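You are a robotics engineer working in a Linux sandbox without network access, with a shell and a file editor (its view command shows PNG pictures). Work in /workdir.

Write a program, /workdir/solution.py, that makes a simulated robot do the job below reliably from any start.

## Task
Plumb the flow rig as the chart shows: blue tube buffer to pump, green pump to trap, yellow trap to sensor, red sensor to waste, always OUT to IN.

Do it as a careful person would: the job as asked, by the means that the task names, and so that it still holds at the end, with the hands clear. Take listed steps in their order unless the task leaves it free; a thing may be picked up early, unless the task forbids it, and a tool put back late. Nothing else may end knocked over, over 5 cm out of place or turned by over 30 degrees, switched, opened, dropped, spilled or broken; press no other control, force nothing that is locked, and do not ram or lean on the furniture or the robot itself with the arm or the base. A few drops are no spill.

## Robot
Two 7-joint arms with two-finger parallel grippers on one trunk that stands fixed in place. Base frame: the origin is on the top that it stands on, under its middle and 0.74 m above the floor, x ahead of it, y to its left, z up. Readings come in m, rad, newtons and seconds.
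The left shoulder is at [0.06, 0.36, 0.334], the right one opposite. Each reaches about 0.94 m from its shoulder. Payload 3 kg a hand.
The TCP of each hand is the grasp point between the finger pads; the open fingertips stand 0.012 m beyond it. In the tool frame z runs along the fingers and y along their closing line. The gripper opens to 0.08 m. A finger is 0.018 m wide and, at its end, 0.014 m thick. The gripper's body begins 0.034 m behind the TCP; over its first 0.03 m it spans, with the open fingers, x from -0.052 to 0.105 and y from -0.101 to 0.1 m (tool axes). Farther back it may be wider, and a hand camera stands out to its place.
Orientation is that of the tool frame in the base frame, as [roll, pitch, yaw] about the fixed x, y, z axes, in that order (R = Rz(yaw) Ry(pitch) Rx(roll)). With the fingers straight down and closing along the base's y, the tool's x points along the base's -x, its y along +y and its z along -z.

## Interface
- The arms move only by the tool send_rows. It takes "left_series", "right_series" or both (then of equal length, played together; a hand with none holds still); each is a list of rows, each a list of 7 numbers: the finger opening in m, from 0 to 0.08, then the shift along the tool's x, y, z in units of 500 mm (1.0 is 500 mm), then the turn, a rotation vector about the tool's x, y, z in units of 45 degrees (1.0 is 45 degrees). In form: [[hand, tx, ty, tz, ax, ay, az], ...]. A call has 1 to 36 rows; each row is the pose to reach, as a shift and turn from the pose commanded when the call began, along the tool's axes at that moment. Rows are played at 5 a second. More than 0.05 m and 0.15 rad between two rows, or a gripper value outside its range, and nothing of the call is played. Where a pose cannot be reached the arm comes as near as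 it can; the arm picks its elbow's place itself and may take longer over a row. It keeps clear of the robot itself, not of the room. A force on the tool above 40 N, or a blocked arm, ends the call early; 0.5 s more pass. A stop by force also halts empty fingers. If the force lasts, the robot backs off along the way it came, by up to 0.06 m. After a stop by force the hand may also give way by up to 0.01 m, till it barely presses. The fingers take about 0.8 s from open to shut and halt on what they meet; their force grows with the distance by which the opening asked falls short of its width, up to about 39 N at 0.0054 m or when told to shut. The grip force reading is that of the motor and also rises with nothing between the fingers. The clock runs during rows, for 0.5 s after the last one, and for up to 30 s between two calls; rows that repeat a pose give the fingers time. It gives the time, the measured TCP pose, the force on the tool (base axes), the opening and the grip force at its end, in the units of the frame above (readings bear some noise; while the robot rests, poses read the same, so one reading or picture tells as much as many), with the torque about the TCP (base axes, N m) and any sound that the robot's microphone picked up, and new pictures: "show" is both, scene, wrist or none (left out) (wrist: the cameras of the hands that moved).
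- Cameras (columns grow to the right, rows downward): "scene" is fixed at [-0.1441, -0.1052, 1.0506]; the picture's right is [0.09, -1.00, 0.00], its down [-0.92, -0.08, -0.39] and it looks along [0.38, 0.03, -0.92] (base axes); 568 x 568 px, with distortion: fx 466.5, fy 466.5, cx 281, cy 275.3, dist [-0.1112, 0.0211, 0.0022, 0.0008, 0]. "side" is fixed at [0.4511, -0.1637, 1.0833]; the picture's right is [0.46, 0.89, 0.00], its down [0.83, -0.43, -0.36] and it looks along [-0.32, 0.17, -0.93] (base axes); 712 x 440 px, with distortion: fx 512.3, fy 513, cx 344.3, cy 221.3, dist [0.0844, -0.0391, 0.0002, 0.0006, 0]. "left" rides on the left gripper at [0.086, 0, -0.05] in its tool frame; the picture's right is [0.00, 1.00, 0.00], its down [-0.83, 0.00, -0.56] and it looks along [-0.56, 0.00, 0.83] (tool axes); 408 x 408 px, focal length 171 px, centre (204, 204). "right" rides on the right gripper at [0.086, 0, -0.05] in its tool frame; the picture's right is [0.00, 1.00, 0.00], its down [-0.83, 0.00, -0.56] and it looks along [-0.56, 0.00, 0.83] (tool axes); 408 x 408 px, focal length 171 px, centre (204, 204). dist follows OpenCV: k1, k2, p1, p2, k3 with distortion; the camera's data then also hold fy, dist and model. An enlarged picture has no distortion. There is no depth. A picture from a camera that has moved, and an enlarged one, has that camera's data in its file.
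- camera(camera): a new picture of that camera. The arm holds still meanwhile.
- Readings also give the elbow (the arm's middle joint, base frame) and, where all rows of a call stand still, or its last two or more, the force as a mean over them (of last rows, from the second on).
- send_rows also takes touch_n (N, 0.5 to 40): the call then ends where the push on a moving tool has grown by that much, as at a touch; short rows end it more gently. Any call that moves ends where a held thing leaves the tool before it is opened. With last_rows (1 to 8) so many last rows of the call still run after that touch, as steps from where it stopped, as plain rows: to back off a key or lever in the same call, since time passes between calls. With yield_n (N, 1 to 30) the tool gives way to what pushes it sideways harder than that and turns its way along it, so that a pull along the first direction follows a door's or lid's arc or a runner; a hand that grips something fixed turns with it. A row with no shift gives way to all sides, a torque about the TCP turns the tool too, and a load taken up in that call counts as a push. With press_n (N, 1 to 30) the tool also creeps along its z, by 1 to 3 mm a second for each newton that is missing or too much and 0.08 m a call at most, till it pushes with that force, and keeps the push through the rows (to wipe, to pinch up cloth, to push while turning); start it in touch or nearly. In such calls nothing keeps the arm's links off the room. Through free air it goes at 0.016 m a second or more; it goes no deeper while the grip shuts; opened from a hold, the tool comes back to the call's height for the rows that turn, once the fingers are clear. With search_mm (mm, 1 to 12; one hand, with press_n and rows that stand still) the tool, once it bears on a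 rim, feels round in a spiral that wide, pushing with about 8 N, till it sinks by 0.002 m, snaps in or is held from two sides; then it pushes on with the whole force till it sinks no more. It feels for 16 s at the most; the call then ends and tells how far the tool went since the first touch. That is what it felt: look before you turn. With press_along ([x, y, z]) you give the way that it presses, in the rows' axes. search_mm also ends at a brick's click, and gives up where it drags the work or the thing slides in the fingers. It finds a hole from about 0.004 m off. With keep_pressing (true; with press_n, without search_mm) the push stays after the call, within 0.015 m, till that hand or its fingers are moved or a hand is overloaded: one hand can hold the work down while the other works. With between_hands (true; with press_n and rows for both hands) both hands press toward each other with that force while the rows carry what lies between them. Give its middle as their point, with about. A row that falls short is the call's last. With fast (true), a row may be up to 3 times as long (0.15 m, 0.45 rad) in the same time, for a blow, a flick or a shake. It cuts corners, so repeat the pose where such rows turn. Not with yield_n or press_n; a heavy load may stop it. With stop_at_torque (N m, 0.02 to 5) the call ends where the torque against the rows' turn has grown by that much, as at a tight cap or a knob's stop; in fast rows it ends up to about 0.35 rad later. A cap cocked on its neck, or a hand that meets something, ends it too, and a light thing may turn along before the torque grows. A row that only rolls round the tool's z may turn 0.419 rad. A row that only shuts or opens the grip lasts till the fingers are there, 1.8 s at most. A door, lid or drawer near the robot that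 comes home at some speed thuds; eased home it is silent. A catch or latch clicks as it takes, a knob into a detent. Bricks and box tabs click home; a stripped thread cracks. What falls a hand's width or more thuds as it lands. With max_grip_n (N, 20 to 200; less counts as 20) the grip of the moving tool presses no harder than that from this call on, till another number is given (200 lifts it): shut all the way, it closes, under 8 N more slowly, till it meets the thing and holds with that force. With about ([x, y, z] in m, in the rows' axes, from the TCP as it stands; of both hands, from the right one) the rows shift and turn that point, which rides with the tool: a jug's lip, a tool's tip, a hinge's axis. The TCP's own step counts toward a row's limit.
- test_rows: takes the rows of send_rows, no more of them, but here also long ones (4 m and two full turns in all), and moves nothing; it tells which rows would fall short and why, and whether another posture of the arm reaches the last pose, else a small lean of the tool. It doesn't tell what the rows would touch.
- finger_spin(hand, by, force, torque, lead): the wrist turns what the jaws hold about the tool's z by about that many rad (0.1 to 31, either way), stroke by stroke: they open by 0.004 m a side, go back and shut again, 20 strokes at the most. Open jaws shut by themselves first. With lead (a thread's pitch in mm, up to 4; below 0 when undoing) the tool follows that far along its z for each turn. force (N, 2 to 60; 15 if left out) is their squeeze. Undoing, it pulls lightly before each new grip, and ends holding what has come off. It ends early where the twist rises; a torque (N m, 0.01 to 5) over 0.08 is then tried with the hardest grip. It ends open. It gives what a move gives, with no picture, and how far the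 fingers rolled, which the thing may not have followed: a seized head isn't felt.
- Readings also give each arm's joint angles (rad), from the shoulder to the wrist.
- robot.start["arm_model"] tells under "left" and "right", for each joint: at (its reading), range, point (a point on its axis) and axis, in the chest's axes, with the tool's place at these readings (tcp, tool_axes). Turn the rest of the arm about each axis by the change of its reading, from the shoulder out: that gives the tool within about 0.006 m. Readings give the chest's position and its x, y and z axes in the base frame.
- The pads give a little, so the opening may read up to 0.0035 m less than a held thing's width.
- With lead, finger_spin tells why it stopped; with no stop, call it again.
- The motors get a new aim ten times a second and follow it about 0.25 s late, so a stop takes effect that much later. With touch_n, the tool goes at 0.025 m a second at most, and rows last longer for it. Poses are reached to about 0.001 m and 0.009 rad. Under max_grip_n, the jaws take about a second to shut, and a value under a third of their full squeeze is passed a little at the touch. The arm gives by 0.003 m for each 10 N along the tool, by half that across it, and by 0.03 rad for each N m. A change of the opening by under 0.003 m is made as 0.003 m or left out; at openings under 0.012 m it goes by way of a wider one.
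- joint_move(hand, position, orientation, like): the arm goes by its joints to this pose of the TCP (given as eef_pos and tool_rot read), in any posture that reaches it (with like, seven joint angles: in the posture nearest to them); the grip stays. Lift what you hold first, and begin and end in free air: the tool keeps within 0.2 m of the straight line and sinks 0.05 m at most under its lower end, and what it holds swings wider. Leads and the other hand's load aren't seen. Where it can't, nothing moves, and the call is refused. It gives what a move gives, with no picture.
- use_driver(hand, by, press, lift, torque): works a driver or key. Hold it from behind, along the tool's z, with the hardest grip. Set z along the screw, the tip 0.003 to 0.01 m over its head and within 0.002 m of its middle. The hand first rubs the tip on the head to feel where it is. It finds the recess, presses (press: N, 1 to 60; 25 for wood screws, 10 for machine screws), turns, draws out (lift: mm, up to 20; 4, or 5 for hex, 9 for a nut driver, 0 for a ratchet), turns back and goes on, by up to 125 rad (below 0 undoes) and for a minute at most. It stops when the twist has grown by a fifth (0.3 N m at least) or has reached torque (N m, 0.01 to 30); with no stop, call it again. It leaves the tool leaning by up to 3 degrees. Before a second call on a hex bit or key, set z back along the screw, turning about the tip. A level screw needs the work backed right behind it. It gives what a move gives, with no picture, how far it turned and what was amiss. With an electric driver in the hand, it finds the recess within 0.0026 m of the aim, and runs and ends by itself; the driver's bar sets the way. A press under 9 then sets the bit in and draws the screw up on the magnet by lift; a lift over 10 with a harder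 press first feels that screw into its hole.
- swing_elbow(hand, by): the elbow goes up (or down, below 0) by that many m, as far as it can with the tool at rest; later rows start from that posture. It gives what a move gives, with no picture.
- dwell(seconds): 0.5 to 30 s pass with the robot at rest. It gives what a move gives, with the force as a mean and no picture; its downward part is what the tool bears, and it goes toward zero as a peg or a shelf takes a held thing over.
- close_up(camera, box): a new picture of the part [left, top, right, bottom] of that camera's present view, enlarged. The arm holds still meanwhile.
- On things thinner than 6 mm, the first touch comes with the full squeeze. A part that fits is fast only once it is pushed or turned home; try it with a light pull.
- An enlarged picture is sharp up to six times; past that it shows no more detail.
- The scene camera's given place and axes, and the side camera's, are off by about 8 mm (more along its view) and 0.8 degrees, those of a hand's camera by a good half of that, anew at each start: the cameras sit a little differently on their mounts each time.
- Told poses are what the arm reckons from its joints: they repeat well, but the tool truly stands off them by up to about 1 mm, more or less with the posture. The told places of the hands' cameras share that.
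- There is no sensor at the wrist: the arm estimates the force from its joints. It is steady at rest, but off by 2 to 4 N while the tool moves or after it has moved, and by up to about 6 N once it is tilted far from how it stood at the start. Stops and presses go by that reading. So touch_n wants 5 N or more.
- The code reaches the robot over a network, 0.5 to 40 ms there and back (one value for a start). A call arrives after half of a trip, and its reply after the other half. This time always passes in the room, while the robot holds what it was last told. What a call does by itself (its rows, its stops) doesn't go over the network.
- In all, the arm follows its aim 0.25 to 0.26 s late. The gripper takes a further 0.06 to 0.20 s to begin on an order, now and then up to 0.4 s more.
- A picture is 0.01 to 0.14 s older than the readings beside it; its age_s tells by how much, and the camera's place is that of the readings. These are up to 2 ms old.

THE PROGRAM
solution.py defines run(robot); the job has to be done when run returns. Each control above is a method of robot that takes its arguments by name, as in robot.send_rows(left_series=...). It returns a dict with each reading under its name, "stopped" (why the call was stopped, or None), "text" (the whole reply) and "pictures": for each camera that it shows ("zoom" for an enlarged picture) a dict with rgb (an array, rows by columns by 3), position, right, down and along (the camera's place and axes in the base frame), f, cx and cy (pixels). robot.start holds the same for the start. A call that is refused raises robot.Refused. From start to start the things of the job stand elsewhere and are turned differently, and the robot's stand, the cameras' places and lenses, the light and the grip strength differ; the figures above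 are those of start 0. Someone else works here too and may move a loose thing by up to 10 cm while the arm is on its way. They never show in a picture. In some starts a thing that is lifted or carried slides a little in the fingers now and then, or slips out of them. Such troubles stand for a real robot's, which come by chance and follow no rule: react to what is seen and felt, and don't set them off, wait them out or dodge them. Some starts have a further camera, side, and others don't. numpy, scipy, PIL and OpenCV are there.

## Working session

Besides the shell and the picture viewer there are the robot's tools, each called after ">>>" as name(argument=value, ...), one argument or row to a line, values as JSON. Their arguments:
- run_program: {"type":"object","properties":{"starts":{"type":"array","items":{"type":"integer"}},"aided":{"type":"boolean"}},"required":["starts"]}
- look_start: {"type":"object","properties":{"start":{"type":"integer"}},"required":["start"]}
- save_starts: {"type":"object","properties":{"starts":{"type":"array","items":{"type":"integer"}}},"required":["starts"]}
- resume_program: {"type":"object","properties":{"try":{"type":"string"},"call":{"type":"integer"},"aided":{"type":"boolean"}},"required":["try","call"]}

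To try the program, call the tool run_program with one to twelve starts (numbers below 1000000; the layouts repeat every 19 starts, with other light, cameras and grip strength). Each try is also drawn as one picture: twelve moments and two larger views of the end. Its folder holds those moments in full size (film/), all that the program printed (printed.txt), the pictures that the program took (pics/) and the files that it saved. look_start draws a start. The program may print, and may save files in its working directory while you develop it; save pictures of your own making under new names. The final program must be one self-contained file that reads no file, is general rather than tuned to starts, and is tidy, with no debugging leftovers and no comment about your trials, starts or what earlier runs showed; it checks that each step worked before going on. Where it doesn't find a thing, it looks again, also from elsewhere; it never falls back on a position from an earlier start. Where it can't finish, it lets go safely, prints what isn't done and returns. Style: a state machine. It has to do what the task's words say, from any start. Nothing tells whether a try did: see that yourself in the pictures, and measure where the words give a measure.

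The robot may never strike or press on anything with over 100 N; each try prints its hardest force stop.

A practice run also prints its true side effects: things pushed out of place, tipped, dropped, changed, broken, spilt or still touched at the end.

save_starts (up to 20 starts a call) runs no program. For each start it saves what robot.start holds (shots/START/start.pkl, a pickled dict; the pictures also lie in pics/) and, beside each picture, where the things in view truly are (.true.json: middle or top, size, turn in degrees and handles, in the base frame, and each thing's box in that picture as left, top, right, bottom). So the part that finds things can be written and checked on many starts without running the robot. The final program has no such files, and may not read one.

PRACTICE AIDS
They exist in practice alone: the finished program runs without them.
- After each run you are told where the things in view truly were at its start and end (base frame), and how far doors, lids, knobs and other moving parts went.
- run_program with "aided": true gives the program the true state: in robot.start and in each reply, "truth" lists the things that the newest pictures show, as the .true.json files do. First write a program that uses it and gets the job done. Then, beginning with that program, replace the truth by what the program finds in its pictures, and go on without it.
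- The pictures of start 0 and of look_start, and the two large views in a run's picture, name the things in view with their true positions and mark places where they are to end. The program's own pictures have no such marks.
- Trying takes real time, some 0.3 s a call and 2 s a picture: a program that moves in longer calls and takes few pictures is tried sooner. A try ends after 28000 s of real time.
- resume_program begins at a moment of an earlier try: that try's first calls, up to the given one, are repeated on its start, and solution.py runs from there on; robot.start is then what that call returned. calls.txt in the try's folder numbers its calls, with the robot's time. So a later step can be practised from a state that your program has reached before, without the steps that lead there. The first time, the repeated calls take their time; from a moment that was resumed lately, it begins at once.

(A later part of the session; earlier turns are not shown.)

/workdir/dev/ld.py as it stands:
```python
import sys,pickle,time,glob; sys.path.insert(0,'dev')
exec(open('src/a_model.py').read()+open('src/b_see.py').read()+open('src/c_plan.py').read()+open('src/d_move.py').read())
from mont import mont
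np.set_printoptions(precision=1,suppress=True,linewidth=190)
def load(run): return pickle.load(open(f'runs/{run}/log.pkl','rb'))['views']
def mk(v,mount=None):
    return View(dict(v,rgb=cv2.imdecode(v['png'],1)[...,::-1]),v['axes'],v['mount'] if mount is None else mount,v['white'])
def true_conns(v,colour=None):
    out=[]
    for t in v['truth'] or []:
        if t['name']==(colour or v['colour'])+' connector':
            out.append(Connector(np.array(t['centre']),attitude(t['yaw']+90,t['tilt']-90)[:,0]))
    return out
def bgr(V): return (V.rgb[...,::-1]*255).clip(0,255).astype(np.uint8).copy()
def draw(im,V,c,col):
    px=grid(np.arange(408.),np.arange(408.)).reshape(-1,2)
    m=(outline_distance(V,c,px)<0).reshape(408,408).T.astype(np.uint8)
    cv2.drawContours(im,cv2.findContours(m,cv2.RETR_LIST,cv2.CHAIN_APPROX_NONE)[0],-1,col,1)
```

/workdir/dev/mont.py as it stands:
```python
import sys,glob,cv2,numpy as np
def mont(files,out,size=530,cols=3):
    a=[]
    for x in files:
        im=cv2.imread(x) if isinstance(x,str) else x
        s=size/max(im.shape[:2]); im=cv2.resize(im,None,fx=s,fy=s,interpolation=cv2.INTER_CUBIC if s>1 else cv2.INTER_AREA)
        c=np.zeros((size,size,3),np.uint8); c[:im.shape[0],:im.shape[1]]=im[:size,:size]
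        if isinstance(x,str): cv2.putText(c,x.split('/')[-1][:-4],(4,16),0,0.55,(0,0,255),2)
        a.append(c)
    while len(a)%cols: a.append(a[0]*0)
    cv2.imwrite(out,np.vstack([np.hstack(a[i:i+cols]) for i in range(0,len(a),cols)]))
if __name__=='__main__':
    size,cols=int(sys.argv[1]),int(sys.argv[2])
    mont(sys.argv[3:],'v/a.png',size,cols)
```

```bash
cd /workdir && sed -n 305,356p src/e_job.py && cat dev/wrap.py dev/sum.py dev/build.sh dev/sh.py
```

```text
        """Arms work best on the side away from them; the one that can plug is preferred."""
        ys = arm.side * np.array([place[1], self.rig.mouth(self.effort.port)[1]])
        hardship = strain(Pose(place + 0.008 * UP, tool_axes(0.0, 13.0)), arm.side)
        return (20.0 * (arm.name in self.effort.stuck) + 2.0 * (not self.can_plug(arm))
                + 2.0 * min(hardship, 4.0)
                + 0.5 * (arm is not self.arm) + 8.0 * max(*ys, 0.03))

    def survey(self):
        """Measure the connectors and the tubes about the target from three sides."""
        effort, side, views = self.effort, self.arm.side, []
        effort.looks += 1
        self.arm.opening = 0.08
        x, y = self.rig.origin[0], -side * np.clip(-side * self.target[1], 0.0, 0.12)
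        area = around(np.array([min(self.target[0] - 0.02, x - 0.11), self.target[1], 0.0]), 0.135)
        for place, tilt in (([x - 0.02, y, 0.18], -20.0),
                            ([x - 0.075, y + 0.08 * side, 0.16], -6.0),
                            ([x - 0.075, y - 0.08 * side, 0.16], -6.0)):
            self.travel(Pose(np.array(place), tool_axes(0.0, tilt)))
            views.append(self.look(area))
        self.connectors = measure_connectors(views, effort.port.colour, self.rig, self.target)
        self.clouds = {colour: np.r_[tube_points(views, colour, self.rig),
                                     nose_points(views, colour, self.rig, self.target)]
                       for colour in PAINTS}
        for port, connector in itertools.product((effort.port, effort.port.partner),
                                                 self.connectors):
            depth, beside = self.depth_in(port, connector)
            if beside < 0.003 and depth > NOSE[1] - NOSE[0] - 0.0015:
                self.plugged.add(port)
                return self.choose_port
        return self.choose_grip if self.connectors else self.seek

    def depth_in(self, port, connector):
        """How deep the nose's tip is in the port, and how far from the port's axis."""
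        depth, side, height = (connector.at(NOSE[1]) - self.rig.mouth(port)) @ self.rig.axes
        return depth, np.hypot(side, height)

    def ranked_grips(self, grips, arm):
        """The grips that this arm may reach, with what they cost it, the cheapest first."""
        ranked = [replace(grip, cost=grip.cost + strain(grip.pose, arm.side)
                          + 1.5 * (grip.fit_to_plug and not self.can_plug(arm))) for grip in grips]
        return sorted((grip for grip in ranked if grip.cost < np.inf), key=lambda grip: grip.cost)

    def choose_grip(self):
        """Take the cheapest grip that the arm reaches, unless the other arm has a better one."""
        effort, grips, scene = self.effort, [], (self.clouds, self.rig, self.plugged)
        for connector in self.connectors:
            lag = self.lag(connector, self.connectors)
            for grip in possible_grips(connector, effort.port, *scene):
                arcs = arcs_to_cross(grip.point, effort.port, *scene)
                grip.cost += min(100.0 * lag, 3.0) + 5.0 * arcs / (1 + len(effort.used_spots))
                for bad in effort.bad_grips:
                    grip.cost += 2.0 * np.exp(-np.linalg.norm(grip.pose.position - bad) / 0.01)


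# ======================= development logging (not part of the final program) =======================
import pickle as _pk, time as _tm, traceback as _tb
np.set_printoptions(precision=4, suppress=True, linewidth=200)
_LOG = {'views': [], 'events': []}
_F = open('dev.txt', 'w')
def _say(*a):
    print(*a, file=_F, flush=True)
_PL = [None]; _LIMIT = 1400
class _Spy:
    def __init__(s, r): s._r = r; s.start = r.start; s.Refused = r.Refused; s.truth = None; s.n = 0
    def __getattr__(s, k):
        f = getattr(s._r, k)
        def g(**kw):
            r = f(**kw); s.n += 1
            if r.get('time_s', 0) > _LIMIT: raise RuntimeError('dev time limit')
            s.t = r.get('time_s', 0)
            if r.get('truth'): s.truth = r['truth']
            if k in ('camera', 'close_up'):
                s.pic = list(r['pictures'].values())[0]
            elif k == 'test_rows':
                if 'fall short' in r['text']: _say('      test no:', r['text'][28:130])
            else:
                h = kw.get('hand') or ('left' if 'left_series' in kw else 'right')
                ex = [l for l in r['text'].split('\n') if not l.startswith(("left_", "right_", "chest", "time_s", "head")) and "joints allow" not in l]
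                R = Rotation.from_euler('xyz', r[h + '_tool_rot']).as_matrix() @ np.diag([-1., 1, -1])
                e = Rotation.from_matrix(R).as_euler('ZYX', degrees=True) * [1, -1, 1]
                _say(f"    #{s.n} {r['time_s']} {k[:4]} {h[0]} {[a for a in kw if a.endswith('_n')] or ''} p", np.array(r[h + '_eef_pos']), np.round(e, 1), 'F', r[h + '_contact_force'], 'w', r[h + '_width'], 'q', np.round(r[h + '_joint angles'], 1), 'ey', r[h + '_elbow'][1], ' | '.join(ex)[:330])
            return r
        return g
_look = Arm.look
def _look2(self, points=None):
    v = _look(self, points); pl = _PL[0]
    ok, jpg = cv2.imencode('.png', np.ascontiguousarray(self.robot.pic['rgb'][..., ::-1]))
    g = pl.grip
    _LOG['views'].append(dict({k: x for k, x in self.robot.pic.items() if k != 'rgb'}, png=jpg, n=self.robot.n, cam=self.name, state=pl._state, pos=self.pose.position, axes=self.pose.axes, mount=self.mount, white=self.white, rig=None if self.rig is None else self.rig.pose, truth=self.robot.truth, colour=pl.effort and pl.effort.port.colour, port=pl.effort and PORTS.index(pl.effort.port), held=g and (g.held.position.copy(), g.held.axes), plugged=[PORTS.index(p) for p in pl.plugged], target=pl.target))
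    _say(f'    #{self.robot.n} view {len(_LOG["views"]) - 1}')
    return v
Arm.look = _look2
_fit = fit_connector
def fit_connector(views, colour, guess, spread, rounds=2):
    c = _fit(views, colour, guess, spread, rounds)
    if len(views) == 1: _say('      fit', colour, np.round((c.centre - guess.centre) * 1000, 1), round(heading_of(c.axis) - heading_of(guess.axis), 1), round(c.quality, 2))
    return c
_mh = measure_held
def measure_held(view, colour, expected):
    p = _mh(view, colour, expected)
    ts = [t for t in _PL[0].robot.truth or [] if t['name'] == colour + ' connector']
    t = min(ts, key=lambda t: np.linalg.norm(np.array(t['centre']) - expected.position)) if ts else None
    _say('      held', None if p is None else (np.round((p.position - expected.position) * 1000, 1), round(pitch_of(p.axes[:, 0]))), 'true', t and (np.round((np.array(t['centre']) - expected.position) * 1000, 1), t['tilt'] - 90))
    return p
def _wrap_state(name):
    f = getattr(Plumber, name)
    def g(self):
        self._state = name; t = _tm.process_time()
        _say(name.upper(), self.effort and self.effort.port, self.arm and self.arm.name)
        n0 = self.robot.n
        try: r = f(self)
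        except (Setback, self.robot.Refused) as e: _say('  SETBACK', e); raise
        finally: _LOG['events'].append((name, self.effort and PORTS.index(self.effort.port), n0))
        if name == 'find_the_rig':
            for a in self.arms: _say('  rig', a.rig and a.rig.pose, a.mount)
        if name == 'seek': _say('  target', self.target)
        if name == 'survey':
            for c in self.connectors: _say('  conn', c.centre, round(heading_of(c.axis)), round(pitch_of(c.axis)), round(c.quality, 2))
            for t_ in self.robot.truth or []:
                if t_['name'] == self.effort.port.colour + ' connector': _say('  true', t_['centre'], wrap(t_['yaw'] + 90), t_['tilt'] - 90)
        if name == 'choose_grip' and r.__name__ == 'hover':
            q = self.grip; e = Rotation.from_matrix(q.pose.axes @ np.diag([-1., 1, -1])).as_euler('ZYX', degrees=True) * [1, -1, 1]
            _say('  grip', q.pose.position, np.round(e), 'spot', round(q.spot, 3), 'open', round(q.opening, 3), 'cost', round(q.cost, 2), 'plug' if q.fit_to_plug else '', 'side', np.round(q.sidestep[:2] * 1000))
        if _tm.process_time() - t > 2: _say('  cpu', round(_tm.process_time() - t, 1))
        return r
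    g.__name__ = name
    setattr(Plumber, name, g)
for _n in 'clear_the_way find_the_rig choose_port seek survey choose_grip hover take lay_out carry aim press inspect reseat recover finish'.split():
    if hasattr(Plumber, _n): _wrap_state(_n)
def run(robot):
    pl = _PL[0] = Plumber(_Spy(robot))
    try:
        pl.run()
    except Exception:
        _say(_tb.format_exc()); print(_tb.format_exc()[-500:] if 'dev time' not in _tb.format_exc() else 'DEV LIMIT')
    ev = _LOG['events']
    print(' '.join(f"{k}:" + ''.join({'seek': 's', 'survey': 'v', 'take': 't', 'lay_out': 'L', 'regrip': 'r', 'press': 'P', 'recover': '!', 'inspect': 'I', 'reseat': 'R'}.get(n, '') for n, p, _ in ev if p == k) for k in range(8)))
    _pk.dump(_LOG, open('log.pkl', 'wb'))
import sys,re
import numpy as np
run=sys.argv[1]; a=int(sys.argv[2]) if len(sys.argv)>2 else 0; b=int(sys.argv[3]) if len(sys.argv)>3 else 1e9
n=0; st=''; line=''; out=[]; view=0; first=True
def nums(s): return [float(x) for x in re.findall(r'-?\d+\.?\d*',s)]
for l in open(f'runs/{run}/dev.txt'):
    m=re.match(r'\s+#(\d+)',l)
    if m: n=int(m[1])
    if not a<=n<=b: continue
    if l[0]!=' ':
        w=l.split(); st=w[0] if w else st
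        if st=='SURVEY': line+=f"\n#{n} {w[1][0]}:{w[4][:4]}{w[5][0]} {w[6][0]}"; first=True
        elif st in('INSPECT','RESEAT','RECOVER','FINISH'): line+=f' [{st}]'
        elif st=='PRESS': line+=' P'
        elif st=='LAY_OUT': line+=' L'
    elif m and ' view ' in l:
        view=int(l.split()[-1])
        if st=='SURVEY' and first: line+=f' v{view}'; first=False
        if st=='AIM': line+=f' aim{view}'
    elif l.startswith('  conn'): v=nums(l); line+=f" c({v[0]*1000:.0f},{v[1]*1000:.0f},{v[2]*1000:.0f} h{v[3]:.0f} p{v[4]:.0f} q{v[5]*100:.0f})"
    elif l.startswith('  grip'): v=nums(l); line+=f" G(y{v[3]:.0f} t{v[4]:.0f} s{v[6]*1000:.0f} ${v[8]:.1f}{' plug' if 'plug' in l else ''}{' side%.0f,%.0f'%tuple(v[9:11]) if any(v[9:11]) else ''})"
    elif l.startswith('  SETBACK'): line+=' !'+re.sub(r'stopped in row \d+ \(\w+ hand\): ','',l[10:].strip())[:32]
    elif l.startswith('      held'): line+=' None' if 'held None' in l else ''
    elif l.startswith('      fit') and st=='HOVER': v=nums(l); line+='' if v[-1]>0.6 and np.hypot(*v[:2])<3 else f' moved{v[:2]}q{v[-1]}'
    elif m:
        if st=='TAKE' and 'touch_n' in l and 'stopped' in l: line+=' touch'
        if st=='TAKE' and 'touch_n' in prev and ' w' not in line[line.rfind(' G('):]: line+=f" w{float(re.search(r' w (\S+)',l)[1])*1000:.1f}"
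        if st=='LAY_OUT' and 'touch_n' in l: v=nums(l.split(' p ')[1]); line=line[:line.rfind(' L')+2]+''.join(re.findall(r' <[^>]*>',line[line.rfind(' L'):]))+f"({v[0]*1000:.0f},{v[1]*1000:.0f},{v[2]*1000:.0f} y{v[3]:.0f} t{v[4]:.0f})"
        h=re.search(r'heard: ([^|]*)',l)
        if h: line+=f" <{h[1].strip()}@{n}>"
    if m: prev=l
print(line)
cd /workdir
cat src/a_model.py src/b_see.py src/c_plan.py src/d_move.py src/e_job.py > dev/clean.py
if [ "$1" = final ]; then cp dev/clean.py solution.py; else cat dev/clean.py dev/wrap.py > solution.py; fi
python3 -m py_compile solution.py && wc -l solution.py
import sys,re
f=f'runs/{sys.argv[1]}/dev.txt'; a=int(sys.argv[2]); b=int(sys.argv[3]); mode=sys.argv[4] if len(sys.argv)>4 else ''
n=0;st=''
for l in open(f):
    l=l.rstrip(); m=re.match(r'\s+#(\d+)',l)
    if m: n=int(m[1])
    if l and not l.startswith(" "): st=l.split()[0]
    if not a<=n<=b: continue
    if 'cpu' in l or l.startswith(('CHOOSE_','HOVER','SURVEY')): continue
    if m and 'view' in l and st not in('AIM','SEEK','HOVER'): continue
    if m and 'view' not in l and st in('SEEK','SURVEY','INSPECT','FIND_THE_RIG') and 'short' not in l and 'stopped' not in l and 'heard' not in l and 'f' not in mode: continue
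    if 'test no' in l and 't' not in mode: continue
    l=re.sub(r' +',' ',l).replace('hand out of reach, approached as far as the arm can','SHORT').replace('the commanded pose is now the measured one','').replace(' tube in','').replace("(the readings are from after the stop)",'').replace('send ','').replace("['touch_n']",'T').replace("['press_n']",'P').replace('tool went since the first touch','went')
    l=re.sub(r'(stops so far|hardest press)[^|]*','',l); l=re.sub(r' ey \S+','',l); l=l if 'q' in mode else re.sub(r' q \[[^]]*\]','',l)
    print(l[:250])
```

```bash
cd /workdir && ls runs | tail -40; for s in 53 54 55; do echo "=== $s"; python3 dev/sum.py 028_start$s | cut -c1-260 | head -70; done
```

```text
013_start3
013_start6
014_start0
015_start0
015_start3
016_start3
017_start0
017_start3
018_start19
018_start20
018_start21
018_start23
019_start20
020_start20
021_start24
021_start25
021_start26
021_start27
021_start28
021_start29
022_start27
023_start24
024_start30
024_start31
024_start32
024_start33
024_start34
024_start35
024_start36
024_start37
025_start0
025_start2
026_start30
027_start30
028_start49
028_start50
028_start52
028_start53
028_start54
028_start55
=== 53

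#40 b:BUFFO r v11 c(220,-131,6 h-10 p0 q93) c(228,-81,6 h-10 p0 q93) G(y-10 t26 s-7 $0.1 plug) w11.8 aim15 P <snap@62>
#70 b:PUMPI r v17 c(176,-7,7 h-66 p-5 q92) G(y84 t30 s5 $6.0) w12.0 L(145,150,17 y-180 t25)
#104 b:PUMPI r v22 c(155,145,6 h-47 p0 q91) G(y-47 t-15 s-7 $1.9) w12.0 L(199,105,16 y0 t-16)
#128 b:PUMPI r v26 c(213,99,7 h-33 p-4 q91) G(y-33 t13 s-7 $0.1 plug) w12.0 aim30 P <snap@153>
#161 g:TRAPI r v32 c(114,-185,8 h26 p9 q91) c(96,-138,9 h24 p11 q90) G(y24 t-28 s-7 $1.8) w11.8 L(182,-29,18 y0 t-29)
#185 g:TRAPI r v36 c(190,-29,6 h2 p0 q94) G(y2 t13 s-7 $0.1 plug) touch w12.0 aim40 P <snap@209>
#214 g:PUMPO r v42 c(158,-70,6 h-72 p0 q93) G(y-52 t13 s-7 $1.7 plug) w12.0 aim46 P <snap@238>
#246 y:SENSI r v48 c(229,200,6 h16 p0 q94) c(240,150,7 h17 p-4 q85) G(y17 t18 s-11 $8.7 plug side-7,23) w11.8 aim52 P <snap@270>
#278 y:TRAPO r v54 c(270,204,8 h54 p-10 q88) G(y42 t13 s-123 $5.6) w2.9 L(146,-49,35 y30 t3)
#306 y:TRAPO r v59 c(183,134,11 h99 p-30 q93) G(y-51 t-0 s-7 $5.2) w11.8 L(184,128,28 y-51 t-0)
#432 y:TRAPO r v64 c(179,131,11 h118 p-27 q91) G(y108 t-28 s5 $5.3) w12.0 L(208,60,16 y-0 t-1)
#456 y:TRAPO r v68 c(230,74,10 h28 p-23 q90) G(y8 t7 s-7 $1.7 plug side1,-6) w11.5 aim72 P <snap@480>
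#492 r:WASTI l v74 c(174,-43,8 h-91 p8 q91) c(258,5,7 h-37 p3 q87) G(y-71 t22 s5 $4.9 side-23,-8) w11.8 L(226,-135,18 y-0 t14)
#516 r:WASTI l v78 c(170,-110,8 h-60 p-11 q91) G(y-60 t13 s-7 $0.6 plug) w11.8 aim82 P <snap@540>
#545 r:SENSO l v84 c(264,19,7 h3 p4 q80) G(y-46 t13 s-190 $9.4) w2.7 L(151,-204,35 y-135 t23)
#575 r:SENSO l v89
#587 r:SENSO l v93
#599 r:SENSO l v97
#611 r:SENSO l v101
#623 r:SENSO l v105
#635 r:SENSO l v109
#647 r:SENSO l v113
#659 r:SENSO l v117
#671 r:SENSO l v121
#683 r:SENSO l v125
#695 r:SENSO l v129
#707 r:SENSO l v133
#719 r:SENSO l v137
#731 r:SENSO l v141
#743 r:SENSO l v145
#757 r:SENSO l v149
#771 r:SENSO l v153
#783 r:SENSO l v157
#797 r:SENSO l v161
#811 r:SENSO l v165
#823 r:SENSO l v169
#837 r:SENSO l v173
#849 r:SENSO l v177
#861 r:SENSO l v181
#876 r:SENSO l v185
#888 r:SENSO l v189
#900 r:SENSO l v193
#912 r:SENSO l v197
#924 r:SENSO l v201
#936 r:SENSO l v205
#948 r:SENSO l v209 [INSPECT] [FINISH]
=== 54

#40 b:BUFFO r v11 c(224,58,6 h-20 p0 q93) c(207,11,6 h-20 p0 q93) G(y-20 t26 s-7 $0.2 plug) w11.5 aim15 P <snap@62>
#70 b:PUMPI r v17 c(205,27,6 h-56 p0 q91) G(y-36 t18 s-7 $0.5 plug) w11.5 aim21 P <snap@94>
#106 g:TRAPI l v23 c(231,-244,6 h-16 p0 q90) c(244,-196,6 h-16 p0 q90) G(y-16 t22 s-7 $0.0 plug) w11.5 aim27 P <snap@130> !the hand doesn't come up [RECOVER] !the hand doesn't come up [RECOVER] !the hand doesn't come up [RECOVER] !the hand doesn't come up [REC
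#210 g:PUMPO l v29 c(194,-65,6 h-61 p0 q91) G(y-21 t13 s-7 $1.8 plug) w11.9 aim33 P <snap@234>
#243 y:SENSI r v35 c(176,243,6 h13 p0 q94) c(182,200,8 h17 p-6 q82) G(y-12 t-28 s-149 $6.9) w2.5 L(105,-61,16 y0 t-28)
#270 y:SENSI r v40
#282 y:SENSI r v44 c(228,160,8 h-9 p-8 q88) c(232,109,9 h-4 p-15 q80) G(y-13 t-15 s-154 $6.1) w0.0
#302 y:SENSI r v49 c(229,160,8 h-7 p-8 q90) c(233,108,9 h-3 p-16 q88) G(y-3 t-15 s-115 $5.7) w2.9 L(106,90,15 y-0 t-15)
#329 y:SENSI r v54 c(219,84,7 h-6 p-5 q92) c(220,148,7 h8 p-3 q89) G(y-6 t13 s-7 $3.3 plug) w11.5 aim58 P <snap@353>
#361 y:TRAPO r v60 c(206,146,7 h42 p-3 q89) G(y44 t-0 s-44 $5.1 side-12,13) w2.2 L(188,74,17 y-0 t-0)
#388 y:TRAPO r v65 c(219,90,9 h37 p-14 q91) G(y7 t13 s-7 $0.7 plug) w11.5 aim69 P <snap@412>
#424 r:WASTI l v71 c(244,126,6 h-3 p0 q92) c(248,174,6 h-1 p0 q88) G(y-6 t-28 s-140 $5.9) w1.4
#444 r:WASTI l v76 c(244,126,6 h-3 p0 q92) c(248,174,6 h-1 p0 q88) G(y-14 t-28 s-157 $6.5) w2.2 L(120,-165,22 y0 t-28)
#471 r:WASTI l v81 c(150,-11,9 h81 p-12 q92) c(109,27,6 h89 p0 q90) G(y51 t-15 s-7 $5.2) w11.5 L(211,-120,15 y0 t-4)
#495 r:WASTI l v85 c(224,-119,6 h6 p0 q93) G(y6 t26 s-7 $0.1 plug) w11.5 aim89 P <snap@519>
#527 r:SENSO l v91 c(111,-11,7 h93 p3 q88) G(y54 t-28 s-87 $6.2) w0.0
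#549 r:SENSO l v96 c(113,-16,7 h96 p4 q88) G(y56 t-15 s-16 $6.3 side-4,-7) w51.1
#568 r:SENSO l v101 c(113,-16,7 h96 p4 q87) G(y44 t-28 s-117 $6.5) w2.2 L(130,-165,21 y0 t-28)
#595 r:SENSO l v106 c(250,-130,6 h28 p0 q90) G(y-2 t30 s-11 $3.0) w11.5 L(196,-135,22 y0 t20)
#625 r:SENSO l v111 c(222,-117,6 h42 p0 q89) G(y12 t26 s-7 $0.8 plug) w11.5 aim115 P <snap@649> [INSPECT] [RESEAT] [INSPECT] [FINISH]
=== 55

#40 b:BUFFO r v11 c(250,-30,6 h12 p0 q92) c(261,-79,6 h12 p0 q91) G(y12 t26 s-7 $0.1 plug) w11.8 aim15 P <snap@63> !the arm was blocked (arm near th [RECOVER]
#74 b:PUMPI r v17 c(226,4,7 h-54 p-4 q89) G(y-39 t-28 s-135 $5.9) w3.2 L(133,177,19 y-15 t-28)
#101 b:PUMPI r v22 c(226,78,7 h-47 p-5 q88) G(y-17 t7 s-7 $7.7 plug side8,-2) touch w0.0
#121 b:PUMPI r v27 c(223,79,7 h-40 p-3 q88) G(y-22 t-15 s-53 $6.9 side-7,3) w3.2 L(151,45,17 y0 t-15)
#148 b:PUMPI r v32 c(169,34,7 h-55 p-4 q89)
#164 b:PUMPI l v36 c(169,33,7 h-54 p-4 q89) G(y-44 t-28 s-16 $2.6) w12.0 L(204,30,15 y0 t-15)
#188 b:PUMPI l v40 c(223,24,7 h-40 p-3 q87) G(y-37 t13 s-58 $4.6) w2.8 L(177,45,30 y-15 t3)
#220 b:PUMPI l v45 c(220,25,7 h-43 p-3 q88) G(y-36 t13 s-55 $4.5) w2.8 L(175,64,29 y-36 t13)
#287 b:PUMPI l v50 c(217,33,11 h-40 p-2 q90) G(y-30 t22 s-7 $0.4 plug) w12.0 aim54 P <snap@313>
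#321 g:TRAPI l v56 c(162,-126,6 h23 p0 q94) c(182,-172,6 h23 p0 q93) G(y13 t7 s-11 $0.5 plug) w11.6 aim60 P aim61 P aim62 L(206,-30,18 y-0 t-5)
#373 g:TRAPI r v64 c(199,-31,6 h-7 p0 q92) c(192,-78,6 h-10 p0 q92) G(y-7 t13 s-7 $0.0 plug) w11.6 aim68 P <snap@397>
#402 g:PUMPO r v70 c(191,-54,6 h-58 p0 q88) G(y-28 t18 s-7 $1.1 plug) w12.0 aim74 P <snap@426>
#434 y:SENSI r v76 c(136,225,6 h33 p0 q94) c(160,177,7 h31 p-3 q74) G(y32 t-0 s-70 $4.9) w3.0 L(139,-60,33 y-0 t-10)
#461 y:SENSI r v81 c(208,-67,6 h4 p0 q93) G(y4 t13 s-7 $0.0 plug) w11.8 aim85 P <snap@485>
#497 y:TRAPO l v87 c(100,100,8 h74 p5 q92) G(y64 t-0 s5 $4.8) !the hand doesn't get over the co [RECOVER]
#520 y:TRAPO l v91 c(100,100,9 h74 p4 q92)
#536 y:TRAPO r v95 c(99,102,7 h73 p4 q88) G(y73 t-15 s-1 $4.5) w12.0 L(203,75,18 y-0 t-9)
#560 y:TRAPO r v99 c(201,86,11 h52 p-17 q91) G(y42 t7 s-11 $0.6 plug) w11.6 aim103 P <snap@585> !the force on the tool passed its [RECOVER]
#599 r:WASTI l v105 c(264,108,6 h-5 p0 q90) c(265,47,6 h-1 p0 q84) G(y-21 t-28 s-166 $6.7) w2.2 L(120,-165,21 y0 t-28)
#626 r:WASTI l v110 c(248,-66,6 h45 p0 q89) c(204,-5,6 h52 p0 q83) G(y25 t13 s-66 $5.0) w3.0 L(154,-150,20 y0 t13)
#653 r:WASTI l v115 c(221,-152,6 h-1 p0 q92) G(y-1 t26 s-7 $0.1 plug) w11.6 aim119 P <snap@677>
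#682 r:SENSO l v121 c(196,-34,6 h55 p0 q92) G(y52 t-0 s-49 $4.8) w2.8 L(156,-135,15 y0 t-0)
#709 r:SENSO l v126 c(204,-110,7 h38 p-4 q91) G(y38 t7 s-7 $0.1 plug) w11.6 aim130 P <snap@733> [INSPECT] [FINISH]
```

```bash
cd /workdir && cat dev/vw.py dev/g.py; python3 dev/vw.py 028_start53 520 3 83 84 88 89 90 91
```

```text
import sys,pickle,cv2,numpy as np
sys.path.insert(0,'dev')
from mont import mont
L=pickle.load(open(f'runs/{sys.argv[1]}/log.pkl','rb'))['views']
size,cols=int(sys.argv[2]),int(sys.argv[3])
sel=[]
for a in sys.argv[4:]:
    if a.isdigit(): sel.append(int(a))
    elif ':' in a and a[0].isdigit(): sel+=list(range(*[int(x) for x in a.split(':')]))
    else:
        st,*r=a.split(':'); r=[int(x) for x in r]
        sel+=[i for i,v in enumerate(L) if v['state']==st][slice(*r) if r else slice(None)]
ims=[]
for i in sel:
    v=L[i]; im=cv2.imdecode(v['png'],1)[::-1,::-1].copy()
    cv2.putText(im,f"{i} #{v['n']} {v['state']} {v['cam'][0]} p{v['port']}",(4,20),0,0.7,(0,0,255),2); ims.append(im)
mont(ims,'v/a.png',size,cols)
exec(open('dev/ld.py').read())
np.set_printoptions(precision=3)
run=sys.argv[1]; L=load(run); ims=[]
for i in map(int,sys.argv[2:]):
    vs=L[i:i+3]; assert all(v['state']=='survey' for v in vs),[v['state'] for v in vs]
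    v=vs[0]; rig=Rig(*v['rig']); plugged={PORTS[k] for k in v['plugged']}; V=[mk(x) for x in vs]; port=PORTS[v['port']]
    for w in V:
        for p in plugged: w.hide(rig.seat(p).rims(RELIEF[0], COLLAR[1], COLLAR[2] + 0.0015))
    cs=measure_connectors(V,port.colour,rig,v['target'])
    clouds={c:np.r_[tube_points(V,c,rig),nose_points(V,c,rig,v['target'])] for c in PAINTS}
    others=np.concatenate([c for n,c in clouds.items() if n!=port.colour])
    k=2000; im=np.full((600,600,3),255,np.uint8); ctr=v['target']
    px=lambda p:(int(300-(p[1]-ctr[1])*k),int(200-(p[0]-ctr[0])*k))
    COL=dict(blue=(255,0,0),green=(0,160,0),yellow=(0,200,230),red=(0,0,255))
    cv2.line(im,px([0.28,1]),px([0.28,-1]),(0,0,0),2)
    for c,cl in clouds.items():
        for j,p in enumerate(cl):
            cv2.circle(im,px(p),int(p[3]*k),COL[c],1)
        for p in cl[::25]: cv2.putText(im,f'{p[2]*1000:.0f}',px(p),0,0.45,(0,0,0),1)
    for c in cs:
        cv2.arrowedLine(im,px(c.at(-0.021)),px(c.at(0.021)),(0,0,0),2)
        t0=time.time(); gs=sorted([replace(g,cost=g.cost+strain(g.pose,1 if v["cam"]=="left" else -1)+5*arcs_to_cross(g.point,port,clouds,rig,plugged)) for g in possible_grips(c,port,clouds,rig,plugged)],key=lambda g:g.cost)
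        for d,p,w in trace_tube(c,clouds[port.colour]): cv2.line(im,px(p),px(p+0.005*w),(0,0,0),2)
        if gs: cv2.circle(im,px(gs[0].point),14,(255,0,255),2)
        print(i,port,c.centre,round(heading_of(c.axis)),round(pitch_of(c.axis)),len(gs),round(time.time()-t0,1))
        for g in [g for g in gs if g.fit_to_plug][:2]+[g for g in gs if g.on_collar and not g.fit_to_plug][:2]+[g for g in gs if not g.on_collar][:2]:
            print('    ',round(g.spot,3),g.pose.position,'yaw',round(heading_of(-g.pose.axes[:,0])),'tilt',round(pitch_of(-g.pose.axes[:,0])),'cost',round(g.cost,2),'side',g.sidestep[:2]*1000,'strain',round(strain(g.pose,1 if v["cam"]=="left" else -1),2),g.fit_to_plug)
    ims+=[bgr(V[0])[::-1,::-1],im]
mont(ims,'v/a.png',450,4)
```

View /workdir/v/a.png

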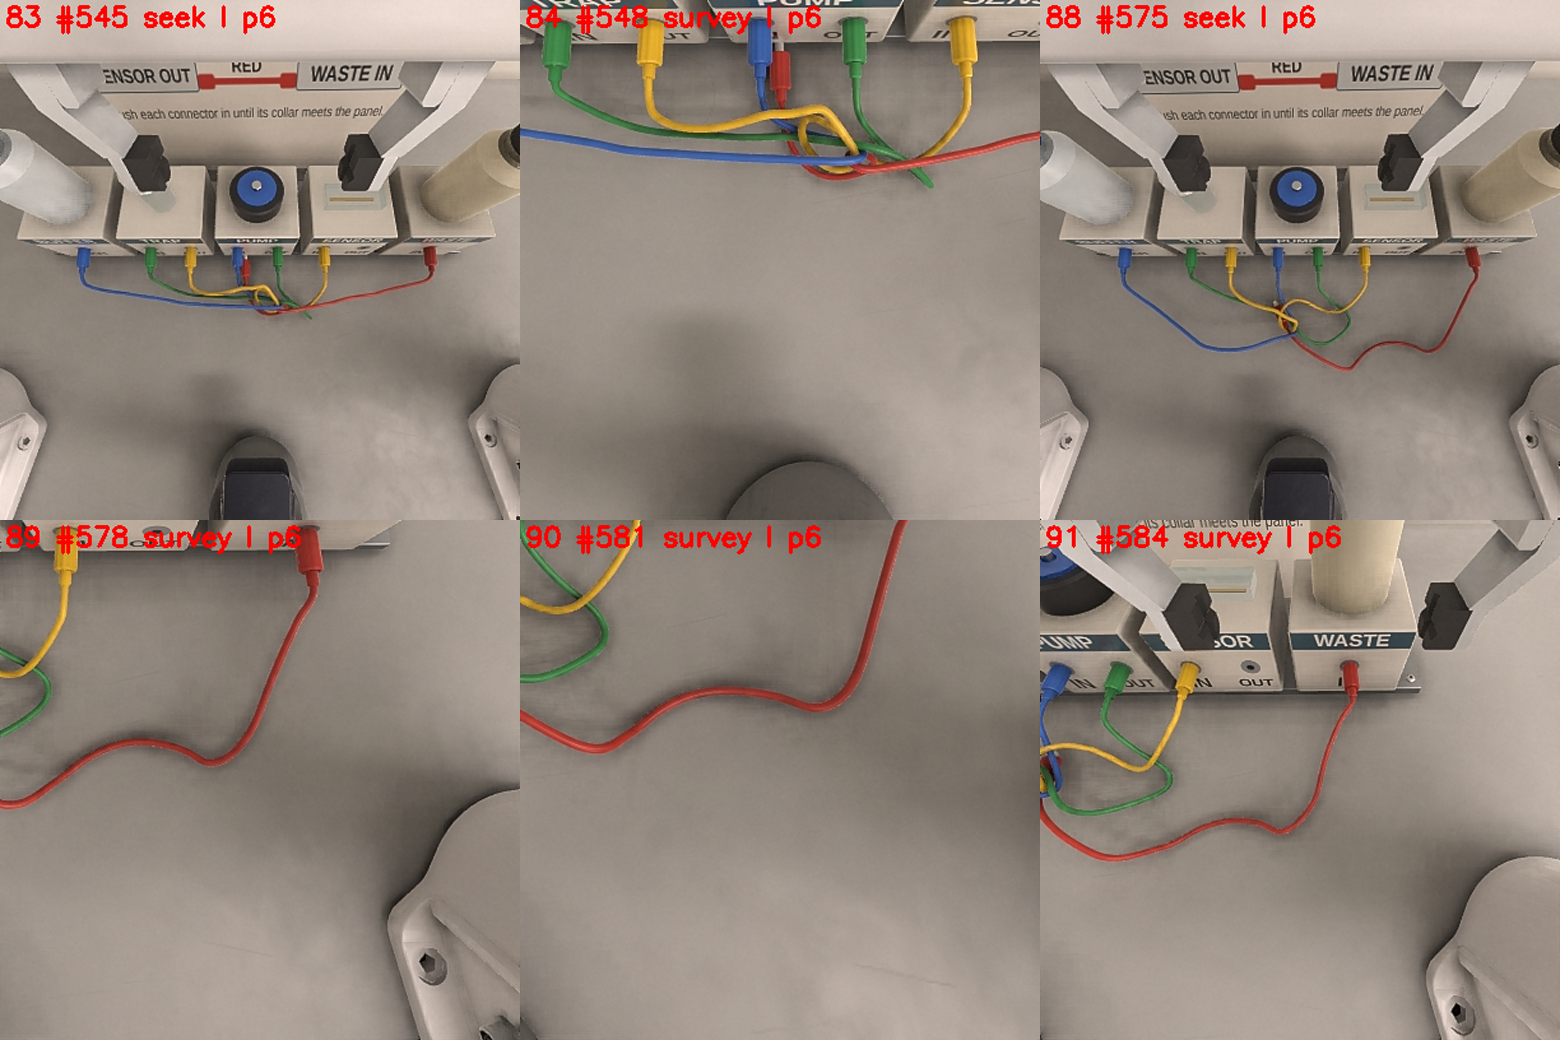

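```bash
cd /workdir && for s in 30 31 32 33 34 35 36 37; do echo "=== $s $(tail -2 runs/024_start$s/printed.txt | tr '\n' ' ' | cut -c1-200)"; python3 dev/sum.py 024_start$s | grep -E ' (y|r):' | sed -E 's/ q[0-9]+//g; s/ aim[0-9]+//g' | cut -c1-170 | head -12; done
```

```text
=== 30 DEV LIMIT 0:svtLvtP 1:svtPR 2:svtLsvtP 3:svtP 4:svtP 5:svtP 6:svsvtL!svtP!svsvsvsvsvsvtLsvsvsvsvsvsvsvssvsvsvsvsvsvsvsvsvsvsvsvsvsvsvtsvtLsII 7:svtLvtLvtPsvsvtsvsvtLsvsvtP 
#237 y:SENSI r v44 c(167,233,6 h36 p0) c(196,194,6 h36 p0) G(y36 t22 s-7 $0.9 plug side14,-19) w11.9 P <snap@261>
#270 y:TRAPO r v50 c(185,230,6 h72 p0) G(y72 t26 s-11 $1.5 plug) w11.5 P <snap@330>
#342 r:WASTI l v56 c(192,-60,6 h-69 p0) c(269,-7,6 h-46 p0) G(y-39 t22 s-1 $4.2 side-5,-19) w11.9 L(218,-136,17 y-0 t22)
#366 r:WASTI l v60 c(211,-128,6 h-54 p0) G(y-24 t7 s-7 $2.7) w11.6 L(212,-180,16 y0 t7)
#390 r:WASTI l v64 c(193,-163,6 h-47 p0) G(y-27 t26 s-7 $1.1 plug) w11.8 P <snap@414>
#419 r:SENSO l v70 c(269,14,9 h-44 p-16) G(y-19 t13 s-57 $8.8 side2,6)
#437 r:SENSO l v75 c(269,14,9 h-44 p-16) G(y-9 t13 s-57 $8.7 side10,11) w2.7 L(160,-105,28 y-1 t5) !the tube is caught [RECOVER]
#470 r:SENSO l v80 c(223,-100,36 h-3 p14) G(y-3 t22 s-7 $6.1 plug) w11.1 P !the connector slipped out [RECOVER]
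#500 r:SENSO l v86 c(248,-120,15 h-179 p38)
#516 r:SENSO r v90 c(247,-120,16 h176 p38)
#532 r:SENSO l v94 c(247,-120,16 h-179 p37)
#548 r:SENSO r v98 c(247,-120,16 h176 p38)
=== 31 All four tubes are plugged in. 0:svtLvtP 1:svtLvtPRI 2:svtPsvtPRI 3:svtPsvtPP 4:svtsvtLsIsvtLsvtP 5:svtPsvtP 6:svtPPLvtP 7:svtLsvtLvtP 
#321 y:SENSI r v43 c(216,184,6 h-5 p0) c(211,134,6 h-6 p0) G(y-5 t13 s-7 $3.5 plug side7,-7) w11.6 P <snap@345>
#353 y:TRAPO r v49 c(246,125,7 h62 p-5) G(y-49 t-28 s-141 $10.7 side-18,-16) touch w0.0 <pop@372>
#375 y:TRAPO r v54 c(240,107,8 h28 p-9) G(y24 t13 s-45 $4.8 side5,-11) w3.0 L(161,-15,26 y-0 t3) [INSPECT]
#477 y:TRAPO l v75 c(235,18,6 h35 p0) G(y28 t-0 s-105 $5.3) w2.7 L(102,-135,38 y0 t-10)
#504 y:TRAPO l v80 c(187,-119,6 h-39 p0) G(y-39 t13 s-7 $0.2 plug) w11.6 P <snap@528>
#536 r:WASTI l v86 c(263,92,6 h-10 p0) c(259,48,6 h-8 p0) G(y-9 t-28 s-141 $6.6 side-16,3) w1.9 L(79,-134,22 y0 t-28)
#566 r:WASTI l v91 c(152,-24,13 h68 p2) c(182,-7,6 h35 p0) G(y58 t-0 s-7 $2.5) w11.9 L(213,-181,14 y-0 t-3)
#608 r:WASTI l v95 c(220,-181,6 h-2 p0) G(y-2 t26 s-7 $0.1 plug) w11.6 P <snap@632>
#640 r:SENSO l v101 c(177,-29,6 h66 p0) G(y36 t7 s-7 $1.6 plug side1,-14) w11.6 P P L(200,-135,17 y-0 t-1)
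#687 r:SENSO l v108 c(219,-125,6 h34 p0) G(y14 t26 s-7 $0.6 plug) w11.9 P <snap@711> [RESEAT] <pop@715> [INSPECT]
#738 y:SENSI l v118 c(199,-85,7 h-34 p-4) G(y-14 t7 s-7 $0.5 plug) w11.6 P <snap@762> [RESEAT] [INSPECT] [FINISH]
=== 32 All four tubes are plugged in. 0:svtP 1:svtLsvtP 2:svtLvtPR 3:svtPR 4:svtP 5:svsvtLsvtPRI 6:svtLsvtPI 7:svsvtL!svtP 
#323 y:SENSI r v44 c(255,206,6 h2 p0) c(256,156,6 h2 p0) G(y4 t13 s-69 $4.7)
#339 y:SENSI r v49 c(255,206,6 h2 p0) c(256,156,6 h2 p0) G(y5 t13 s-69 $4.7) w2.6 L(139,-60,34 y0 t3)
#366 y:SENSI r v54 c(220,-52,6 h-11 p0) G(y-11 t18 s-7 $0.1 plug) w11.5 P <snap@390>
#399 y:TRAPO r v60 c(175,153,6 h46 p0) G(y46 t13 s-7 $2.2 plug) w11.5 P <snap@423>
#432 r:WASTI l v66 c(264,90,6 h10 p0) c(264,29,6 h7 p0) G(y38 t13 s-81 $6.1 side3,10)
#452 r:WASTI l v71 c(264,90,6 h11 p0) c(264,29,6 h7 p0) G(y37 t13 s-81 $6.0 side3,10) w2.4 L(160,-59,28 y18 t8) !the tube is caught [RECOVER]
#482 r:WASTI l v76 c(244,77,6 h28 p0) c(235,-10,6 h28 p0) G(y8 t26 s-7 $5.5 plug side-27,21) w11.5 P <snap@506>
#514 r:SENSO l v82 c(260,18,8 h40 p-11) G(y57 t13 s-105 $6.0) w1.9 L(117,-150,35 y0 t2)
#541 r:SENSO l v87 c(187,-81,30 h48 p18) G(y38 t18 s-11 $0.7 plug) w11.5 P <snap@580> [INSPECT] [RESEAT] [RESEAT] [RESEAT] [INSPECT] [FINISH]
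=== 33 All four tubes are plugged in. 0:svtLvtP 1:svtP 2:svtLsvtLvtP 3:sv!svtP 4:svsvsvsvsvsvsvsvsvsvsvsvsvsvsvsvssvtP 5:svsvsvsvsvsvsvsvsvsvsvsvsvsvsvsvssvtLsvtPI 6:svtLsvtP 7:svtLsvtP 
#289 y:SENSI r v52 c(176,243,6 h18 p0) c(183,199,7 h20 p-3)
#421 y:SENSI r v56 c(176,243,6 h18 p0) c(183,199,7 h20 p-3)
#553 y:SENSI r v60 c(176,243,6 h18 p0) c(183,199,6 h20 p0)
#685 y:SENSI r v64 c(176,243,6 h18 p0) c(183,199,7 h20 p-3)
#817 y:SENSI r v68 c(176,243,6 h18 p0) c(182,199,7 h20 p-3)
#949 y:SENSI r v72 c(176,243,6 h18 p0) c(183,199,7 h20 p-3)
#1081 y:SENSI r v76 c(176,243,6 h18 p0) c(183,199,7 h20 p-3)
#1213 y:SENSI r v80 c(176,243,6 h18 p0) c(183,199,7 h20 p-3)
#1345 y:SENSI r v84 c(176,243,6 h18 p0) c(183,199,7 h20 p-3)
#1477 y:SENSI r v88 c(176,243,6 h18 p0) c(183,199,6 h20 p0)
#1609 y:SENSI r v92 c(176,243,6 h18 p0) c(183,199,6 h20 p0)
#1741 y:SENSI r v96 c(176,243,6 h18 p0) c(182,199,6 h20 p0)
=== 34 DEV LIMIT 0:svtP 1:svtLsvsvsvsvsvsvsvsvsvsvsvsvsvsvsvssvsvsvsvsvsvsvsvsvsvtLsvtLsvtLsvtLsvtLsv 2:svtP 3:svtLvtP 4:svsvtsvsvsvsvsvsvsvsvsvsvsvsvsvsvs 5:svtP 6:svtsvtLsvtP 7:svtP 
#481 y:SENSI r v98 c(228,199,6 h16 p0) c(236,160,6 h20 p0) G(y16 t26 s-11 $3.8 plug side2,-6) w11.5 P <snap@505>
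#514 y:TRAPO r v104 c(257,137,8 h31 p8)
#530 y:TRAPO l v108 c(256,136,8 h30 p7) G(y18 t-0 s-69 $6.2 side25,-23) touch w0.0
#551 y:TRAPO l v113 c(201,207,8 h63 p7)
#586 y:TRAPO r v117
#598 y:TRAPO r v121
#610 y:TRAPO r v125
#622 y:TRAPO r v129
#634 y:TRAPO r v133
#646 y:TRAPO r v137
#658 y:TRAPO r v141
#670 y:TRAPO r v145
=== 35 DEV LIMIT 0:svtP 1:svtP 2:svtP 3:svtP 4:svsvsvsvsvsvsvsvsvsvsvsvsvsvsvsvssvsvsvsvsvsvsvsvsvsvsvsvsvsvsvsvs 5:svsvsvsvsvsvsvsvsvsvsvsvsvsvsvsvssvt 6:svtLsvtP 7:svtLsvt!LsvtP 
#172 y:SENSI r v35 c(175,243,6 h13 p0) c(182,200,7 h17 p-4)
#304 y:SENSI r v39 c(175,243,6 h13 p0) c(182,200,7 h17 p-5)
#436 y:SENSI r v43 c(175,243,6 h13 p0) c(182,200,7 h17 p-5)
#568 y:SENSI r v47 c(175,243,6 h13 p0) c(181,200,7 h17 p-5)
#700 y:SENSI r v51 c(175,243,6 h13 p0) c(182,200,7 h17 p-4)
#832 y:SENSI r v55 c(175,243,6 h13 p0) c(182,200,7 h17 p-4)
#964 y:SENSI r v59 c(175,243,6 h13 p0) c(181,200,7 h17 p-5)
#1096 y:SENSI r v63 c(175,243,6 h13 p0) c(182,200,7 h17 p-5)
#1228 y:SENSI r v67 c(176,243,6 h13 p0) c(182,200,7 h17 p-5)
#1360 y:SENSI r v71 c(175,243,6 h13 p0) c(182,200,7 h17 p-4)
#1492 y:SENSI r v75 c(175,243,6 h13 p0) c(182,200,7 h17 p-5)
#1624 y:SENSI r v79 c(175,243,6 h13 p0) c(182,200,7 h17 p-5)
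=== 36 All four tubes are plugged in. 0:svtP 1:svtLsvtPsvtLsvtPI 2:svtP 3:svtP 4:svsvtLsvtP 5:svsvtL!svtP 6:svtLsvtPI 7:svt!sI!svtLsvtP 
#207 y:SENSI r v40 c(136,226,6 h33 p0) c(163,184,7 h34 p-3)
#339 y:SENSI r v44 c(136,226,6 h33 p0) c(163,184,7 h34 p-3) G(y26 t-28 s-69 $5.1) w1.6 L(135,-61,46 y-0 t-28) !the connector slipped out [RECOVER]
#476 y:SENSI r v49 c(186,-19,29 h28 p18) G(y28 t18 s-7 $0.3 plug) w11.6 P <snap@500>
#505 y:TRAPO r v55 c(119,137,6 h66 p0) G(y47 t-28 s-105 $6.4)
#521 y:TRAPO r v60 c(119,137,6 h66 p0) G(y48 t-28 s-105 $6.5) w2.4 L(99,-46,19 y-0 t-28)
#548 y:TRAPO r v65 c(186,17,16 h36 p-4) G(y66 t18 s-7 $2.0 plug side-5,2) w11.8 P <snap@572>
#584 r:WASTI l v71 c(261,62,6 h-21 p0) c(245,20,6 h-20 p0) G(y-0 t26 s-7 $7.1 plug) w11.6 <pop@609> !the tube is caught [RECOVER] [INSPECT] !the hand doesn't come up [REC
#624 r:WASTI l v76 c(262,60,6 h-11 p0) c(241,3,6 h-12 p0) G(y-13 t-0 s-45 $4.7 side1,6) w2.2 L(174,-135,15 y-0 t-0)
#651 r:WASTI l v81 c(220,-137,6 h-5 p0) G(y-5 t26 s-7 $0.1 plug) w11.6 P <snap@675>
#680 r:SENSO l v87 c(250,52,8 h41 p-8) G(y35 t13 s-57 $5.2) w2.4 L(150,-135,28 y0 t3)
#707 r:SENSO l v92 c(216,-106,6 h28 p0) G(y28 t13 s-7 $0.0 plug) w11.6 P <snap@731> [INSPECT]
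=== 37 All four tubes are plugged in. 0:svtLvtP 1:svtP 2:svtLsvsvtLsvtLsvtP 3:svtP 4:svtP 5:svtLvtP 6:svtLsvtPI 7:svtLsvtsvtLvtLvtP 
#299 y:SENSI r v59 c(119,181,6 h10 p0) c(127,135,6 h12 p0) G(y2 t-15 s-16 $2.4) w12.0 L(154,-30,16 y-0 t-15)
#323 y:SENSI r v63 c(174,-28,6 h-5 p0) G(y-5 t7 s-7 $0.1 plug) w11.6 P <snap@347>
#352 y:TRAPO r v69 c(100,130,6 h75 p0) G(y75 t7 s-11 $2.5 plug) w11.6 P <snap@376>
#385 r:WASTI l v75 c(249,79,6 h31 p0) c(222,120,6 h30 p0) G(y30 t13 s-57 $7.5) w2.8 L(163,-150,19 y0 t13)
#415 r:WASTI l v80 c(193,-122,8 h-33 p6) G(y-33 t30 s-7 $1.5 plug) w31.6
#437 r:WASTI l v85 c(193,-122,8 h-33 p7) G(y-33 t18 s5 $2.9) w11.8 L(226,-180,16 y0 t11)
#461 r:WASTI l v89 c(178,-112,8 h-18 p9) G(y-18 t7 s-7 $2.0) w11.6 L(216,-135,16 y0 t-2)
#485 r:WASTI l v93 c(214,-129,6 h-19 p0) G(y-19 t26 s-7 $0.6 plug) w11.8 P <snap@509>
#514 r:SENSO l v99 c(158,66,8 h82 p-11) G(y69 t-15 s-57 $5.7) w2.8 L(148,-134,15 y-0 t-15)
#541 r:SENSO l v104 c(223,-116,6 h15 p0) G(y15 t7 s-7 $0.1 plug) w11.6 P <snap@565> [INSPECT] [FINISH]
```

View /workdir/start0/pics/000_scene.png

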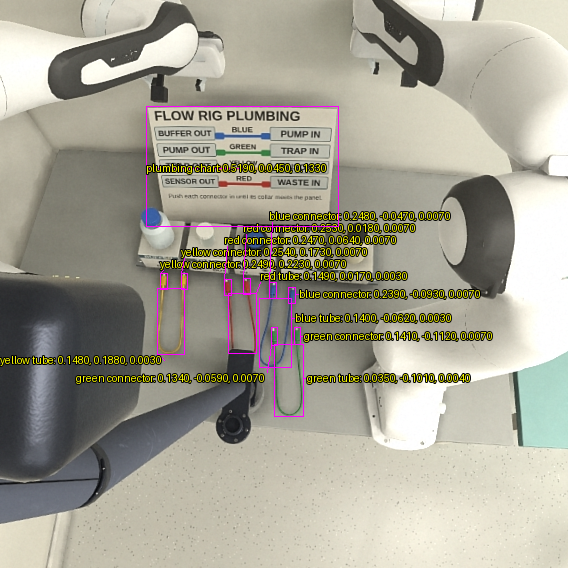

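```bash
cd /workdir && cat dev/top.py; python3 dev/top.py 0 1 2 3 4 5 6 7 8 9 10 11 12 13 14 15 16 17 18; ls v | head -30
```

```text
import pickle,sys,cv2,numpy as np,json
ims=[]
for s in sys.argv[1:]:
    st=pickle.load(open(f'shots/{s}/start.pkl','rb'))
    p=st['pictures'].get('side') or st['pictures']['scene']
    xs=np.arange(0.5,-0.1,-0.002); ys=np.arange(0.5,-0.5,-0.002)
    P=np.stack(np.meshgrid(xs,ys,[0.004],indexing='ij'),-1)[:,:,0]
    A=np.array([p['right'],p['down'],p['along']]); L=(P-np.array(p['position']))@A.T
    u=L[...,:2]/L[...,2:]
    d=p.get('dist',[0]*5); r2=(u**2).sum(-1,keepdims=True); u=u*(1+d[0]*r2+d[1]*r2**2)
    px=(u*p['f']+[p['cx'],p['cy']]).astype(np.float32)
    im=cv2.remap(np.ascontiguousarray(p['rgb'][...,::-1]),px,None,cv2.INTER_CUBIC)
    for x in np.arange(0,0.5,0.1): cv2.line(im,(0,int((0.5-x)/0.002)),(8,int((0.5-x)/0.002)),(0,0,0))
    for y in np.arange(-0.4,0.5,0.1): cv2.line(im,(int((0.5-y)/0.002),0),(int((0.5-y)/0.002),8),(0,0,0))
    cv2.putText(im,s,(10,25),0,0.7,(0,0,255),2); ims.append(im)
while len(ims)%3: ims.append(ims[0]*0)
cv2.imwrite('v/a.png',np.vstack([np.hstack(ims[i:i+3]) for i in range(0,len(ims),3)]))
a.png
b.png
c.png
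sc0.png
sc12.png
sc18.png
sc6.png
```

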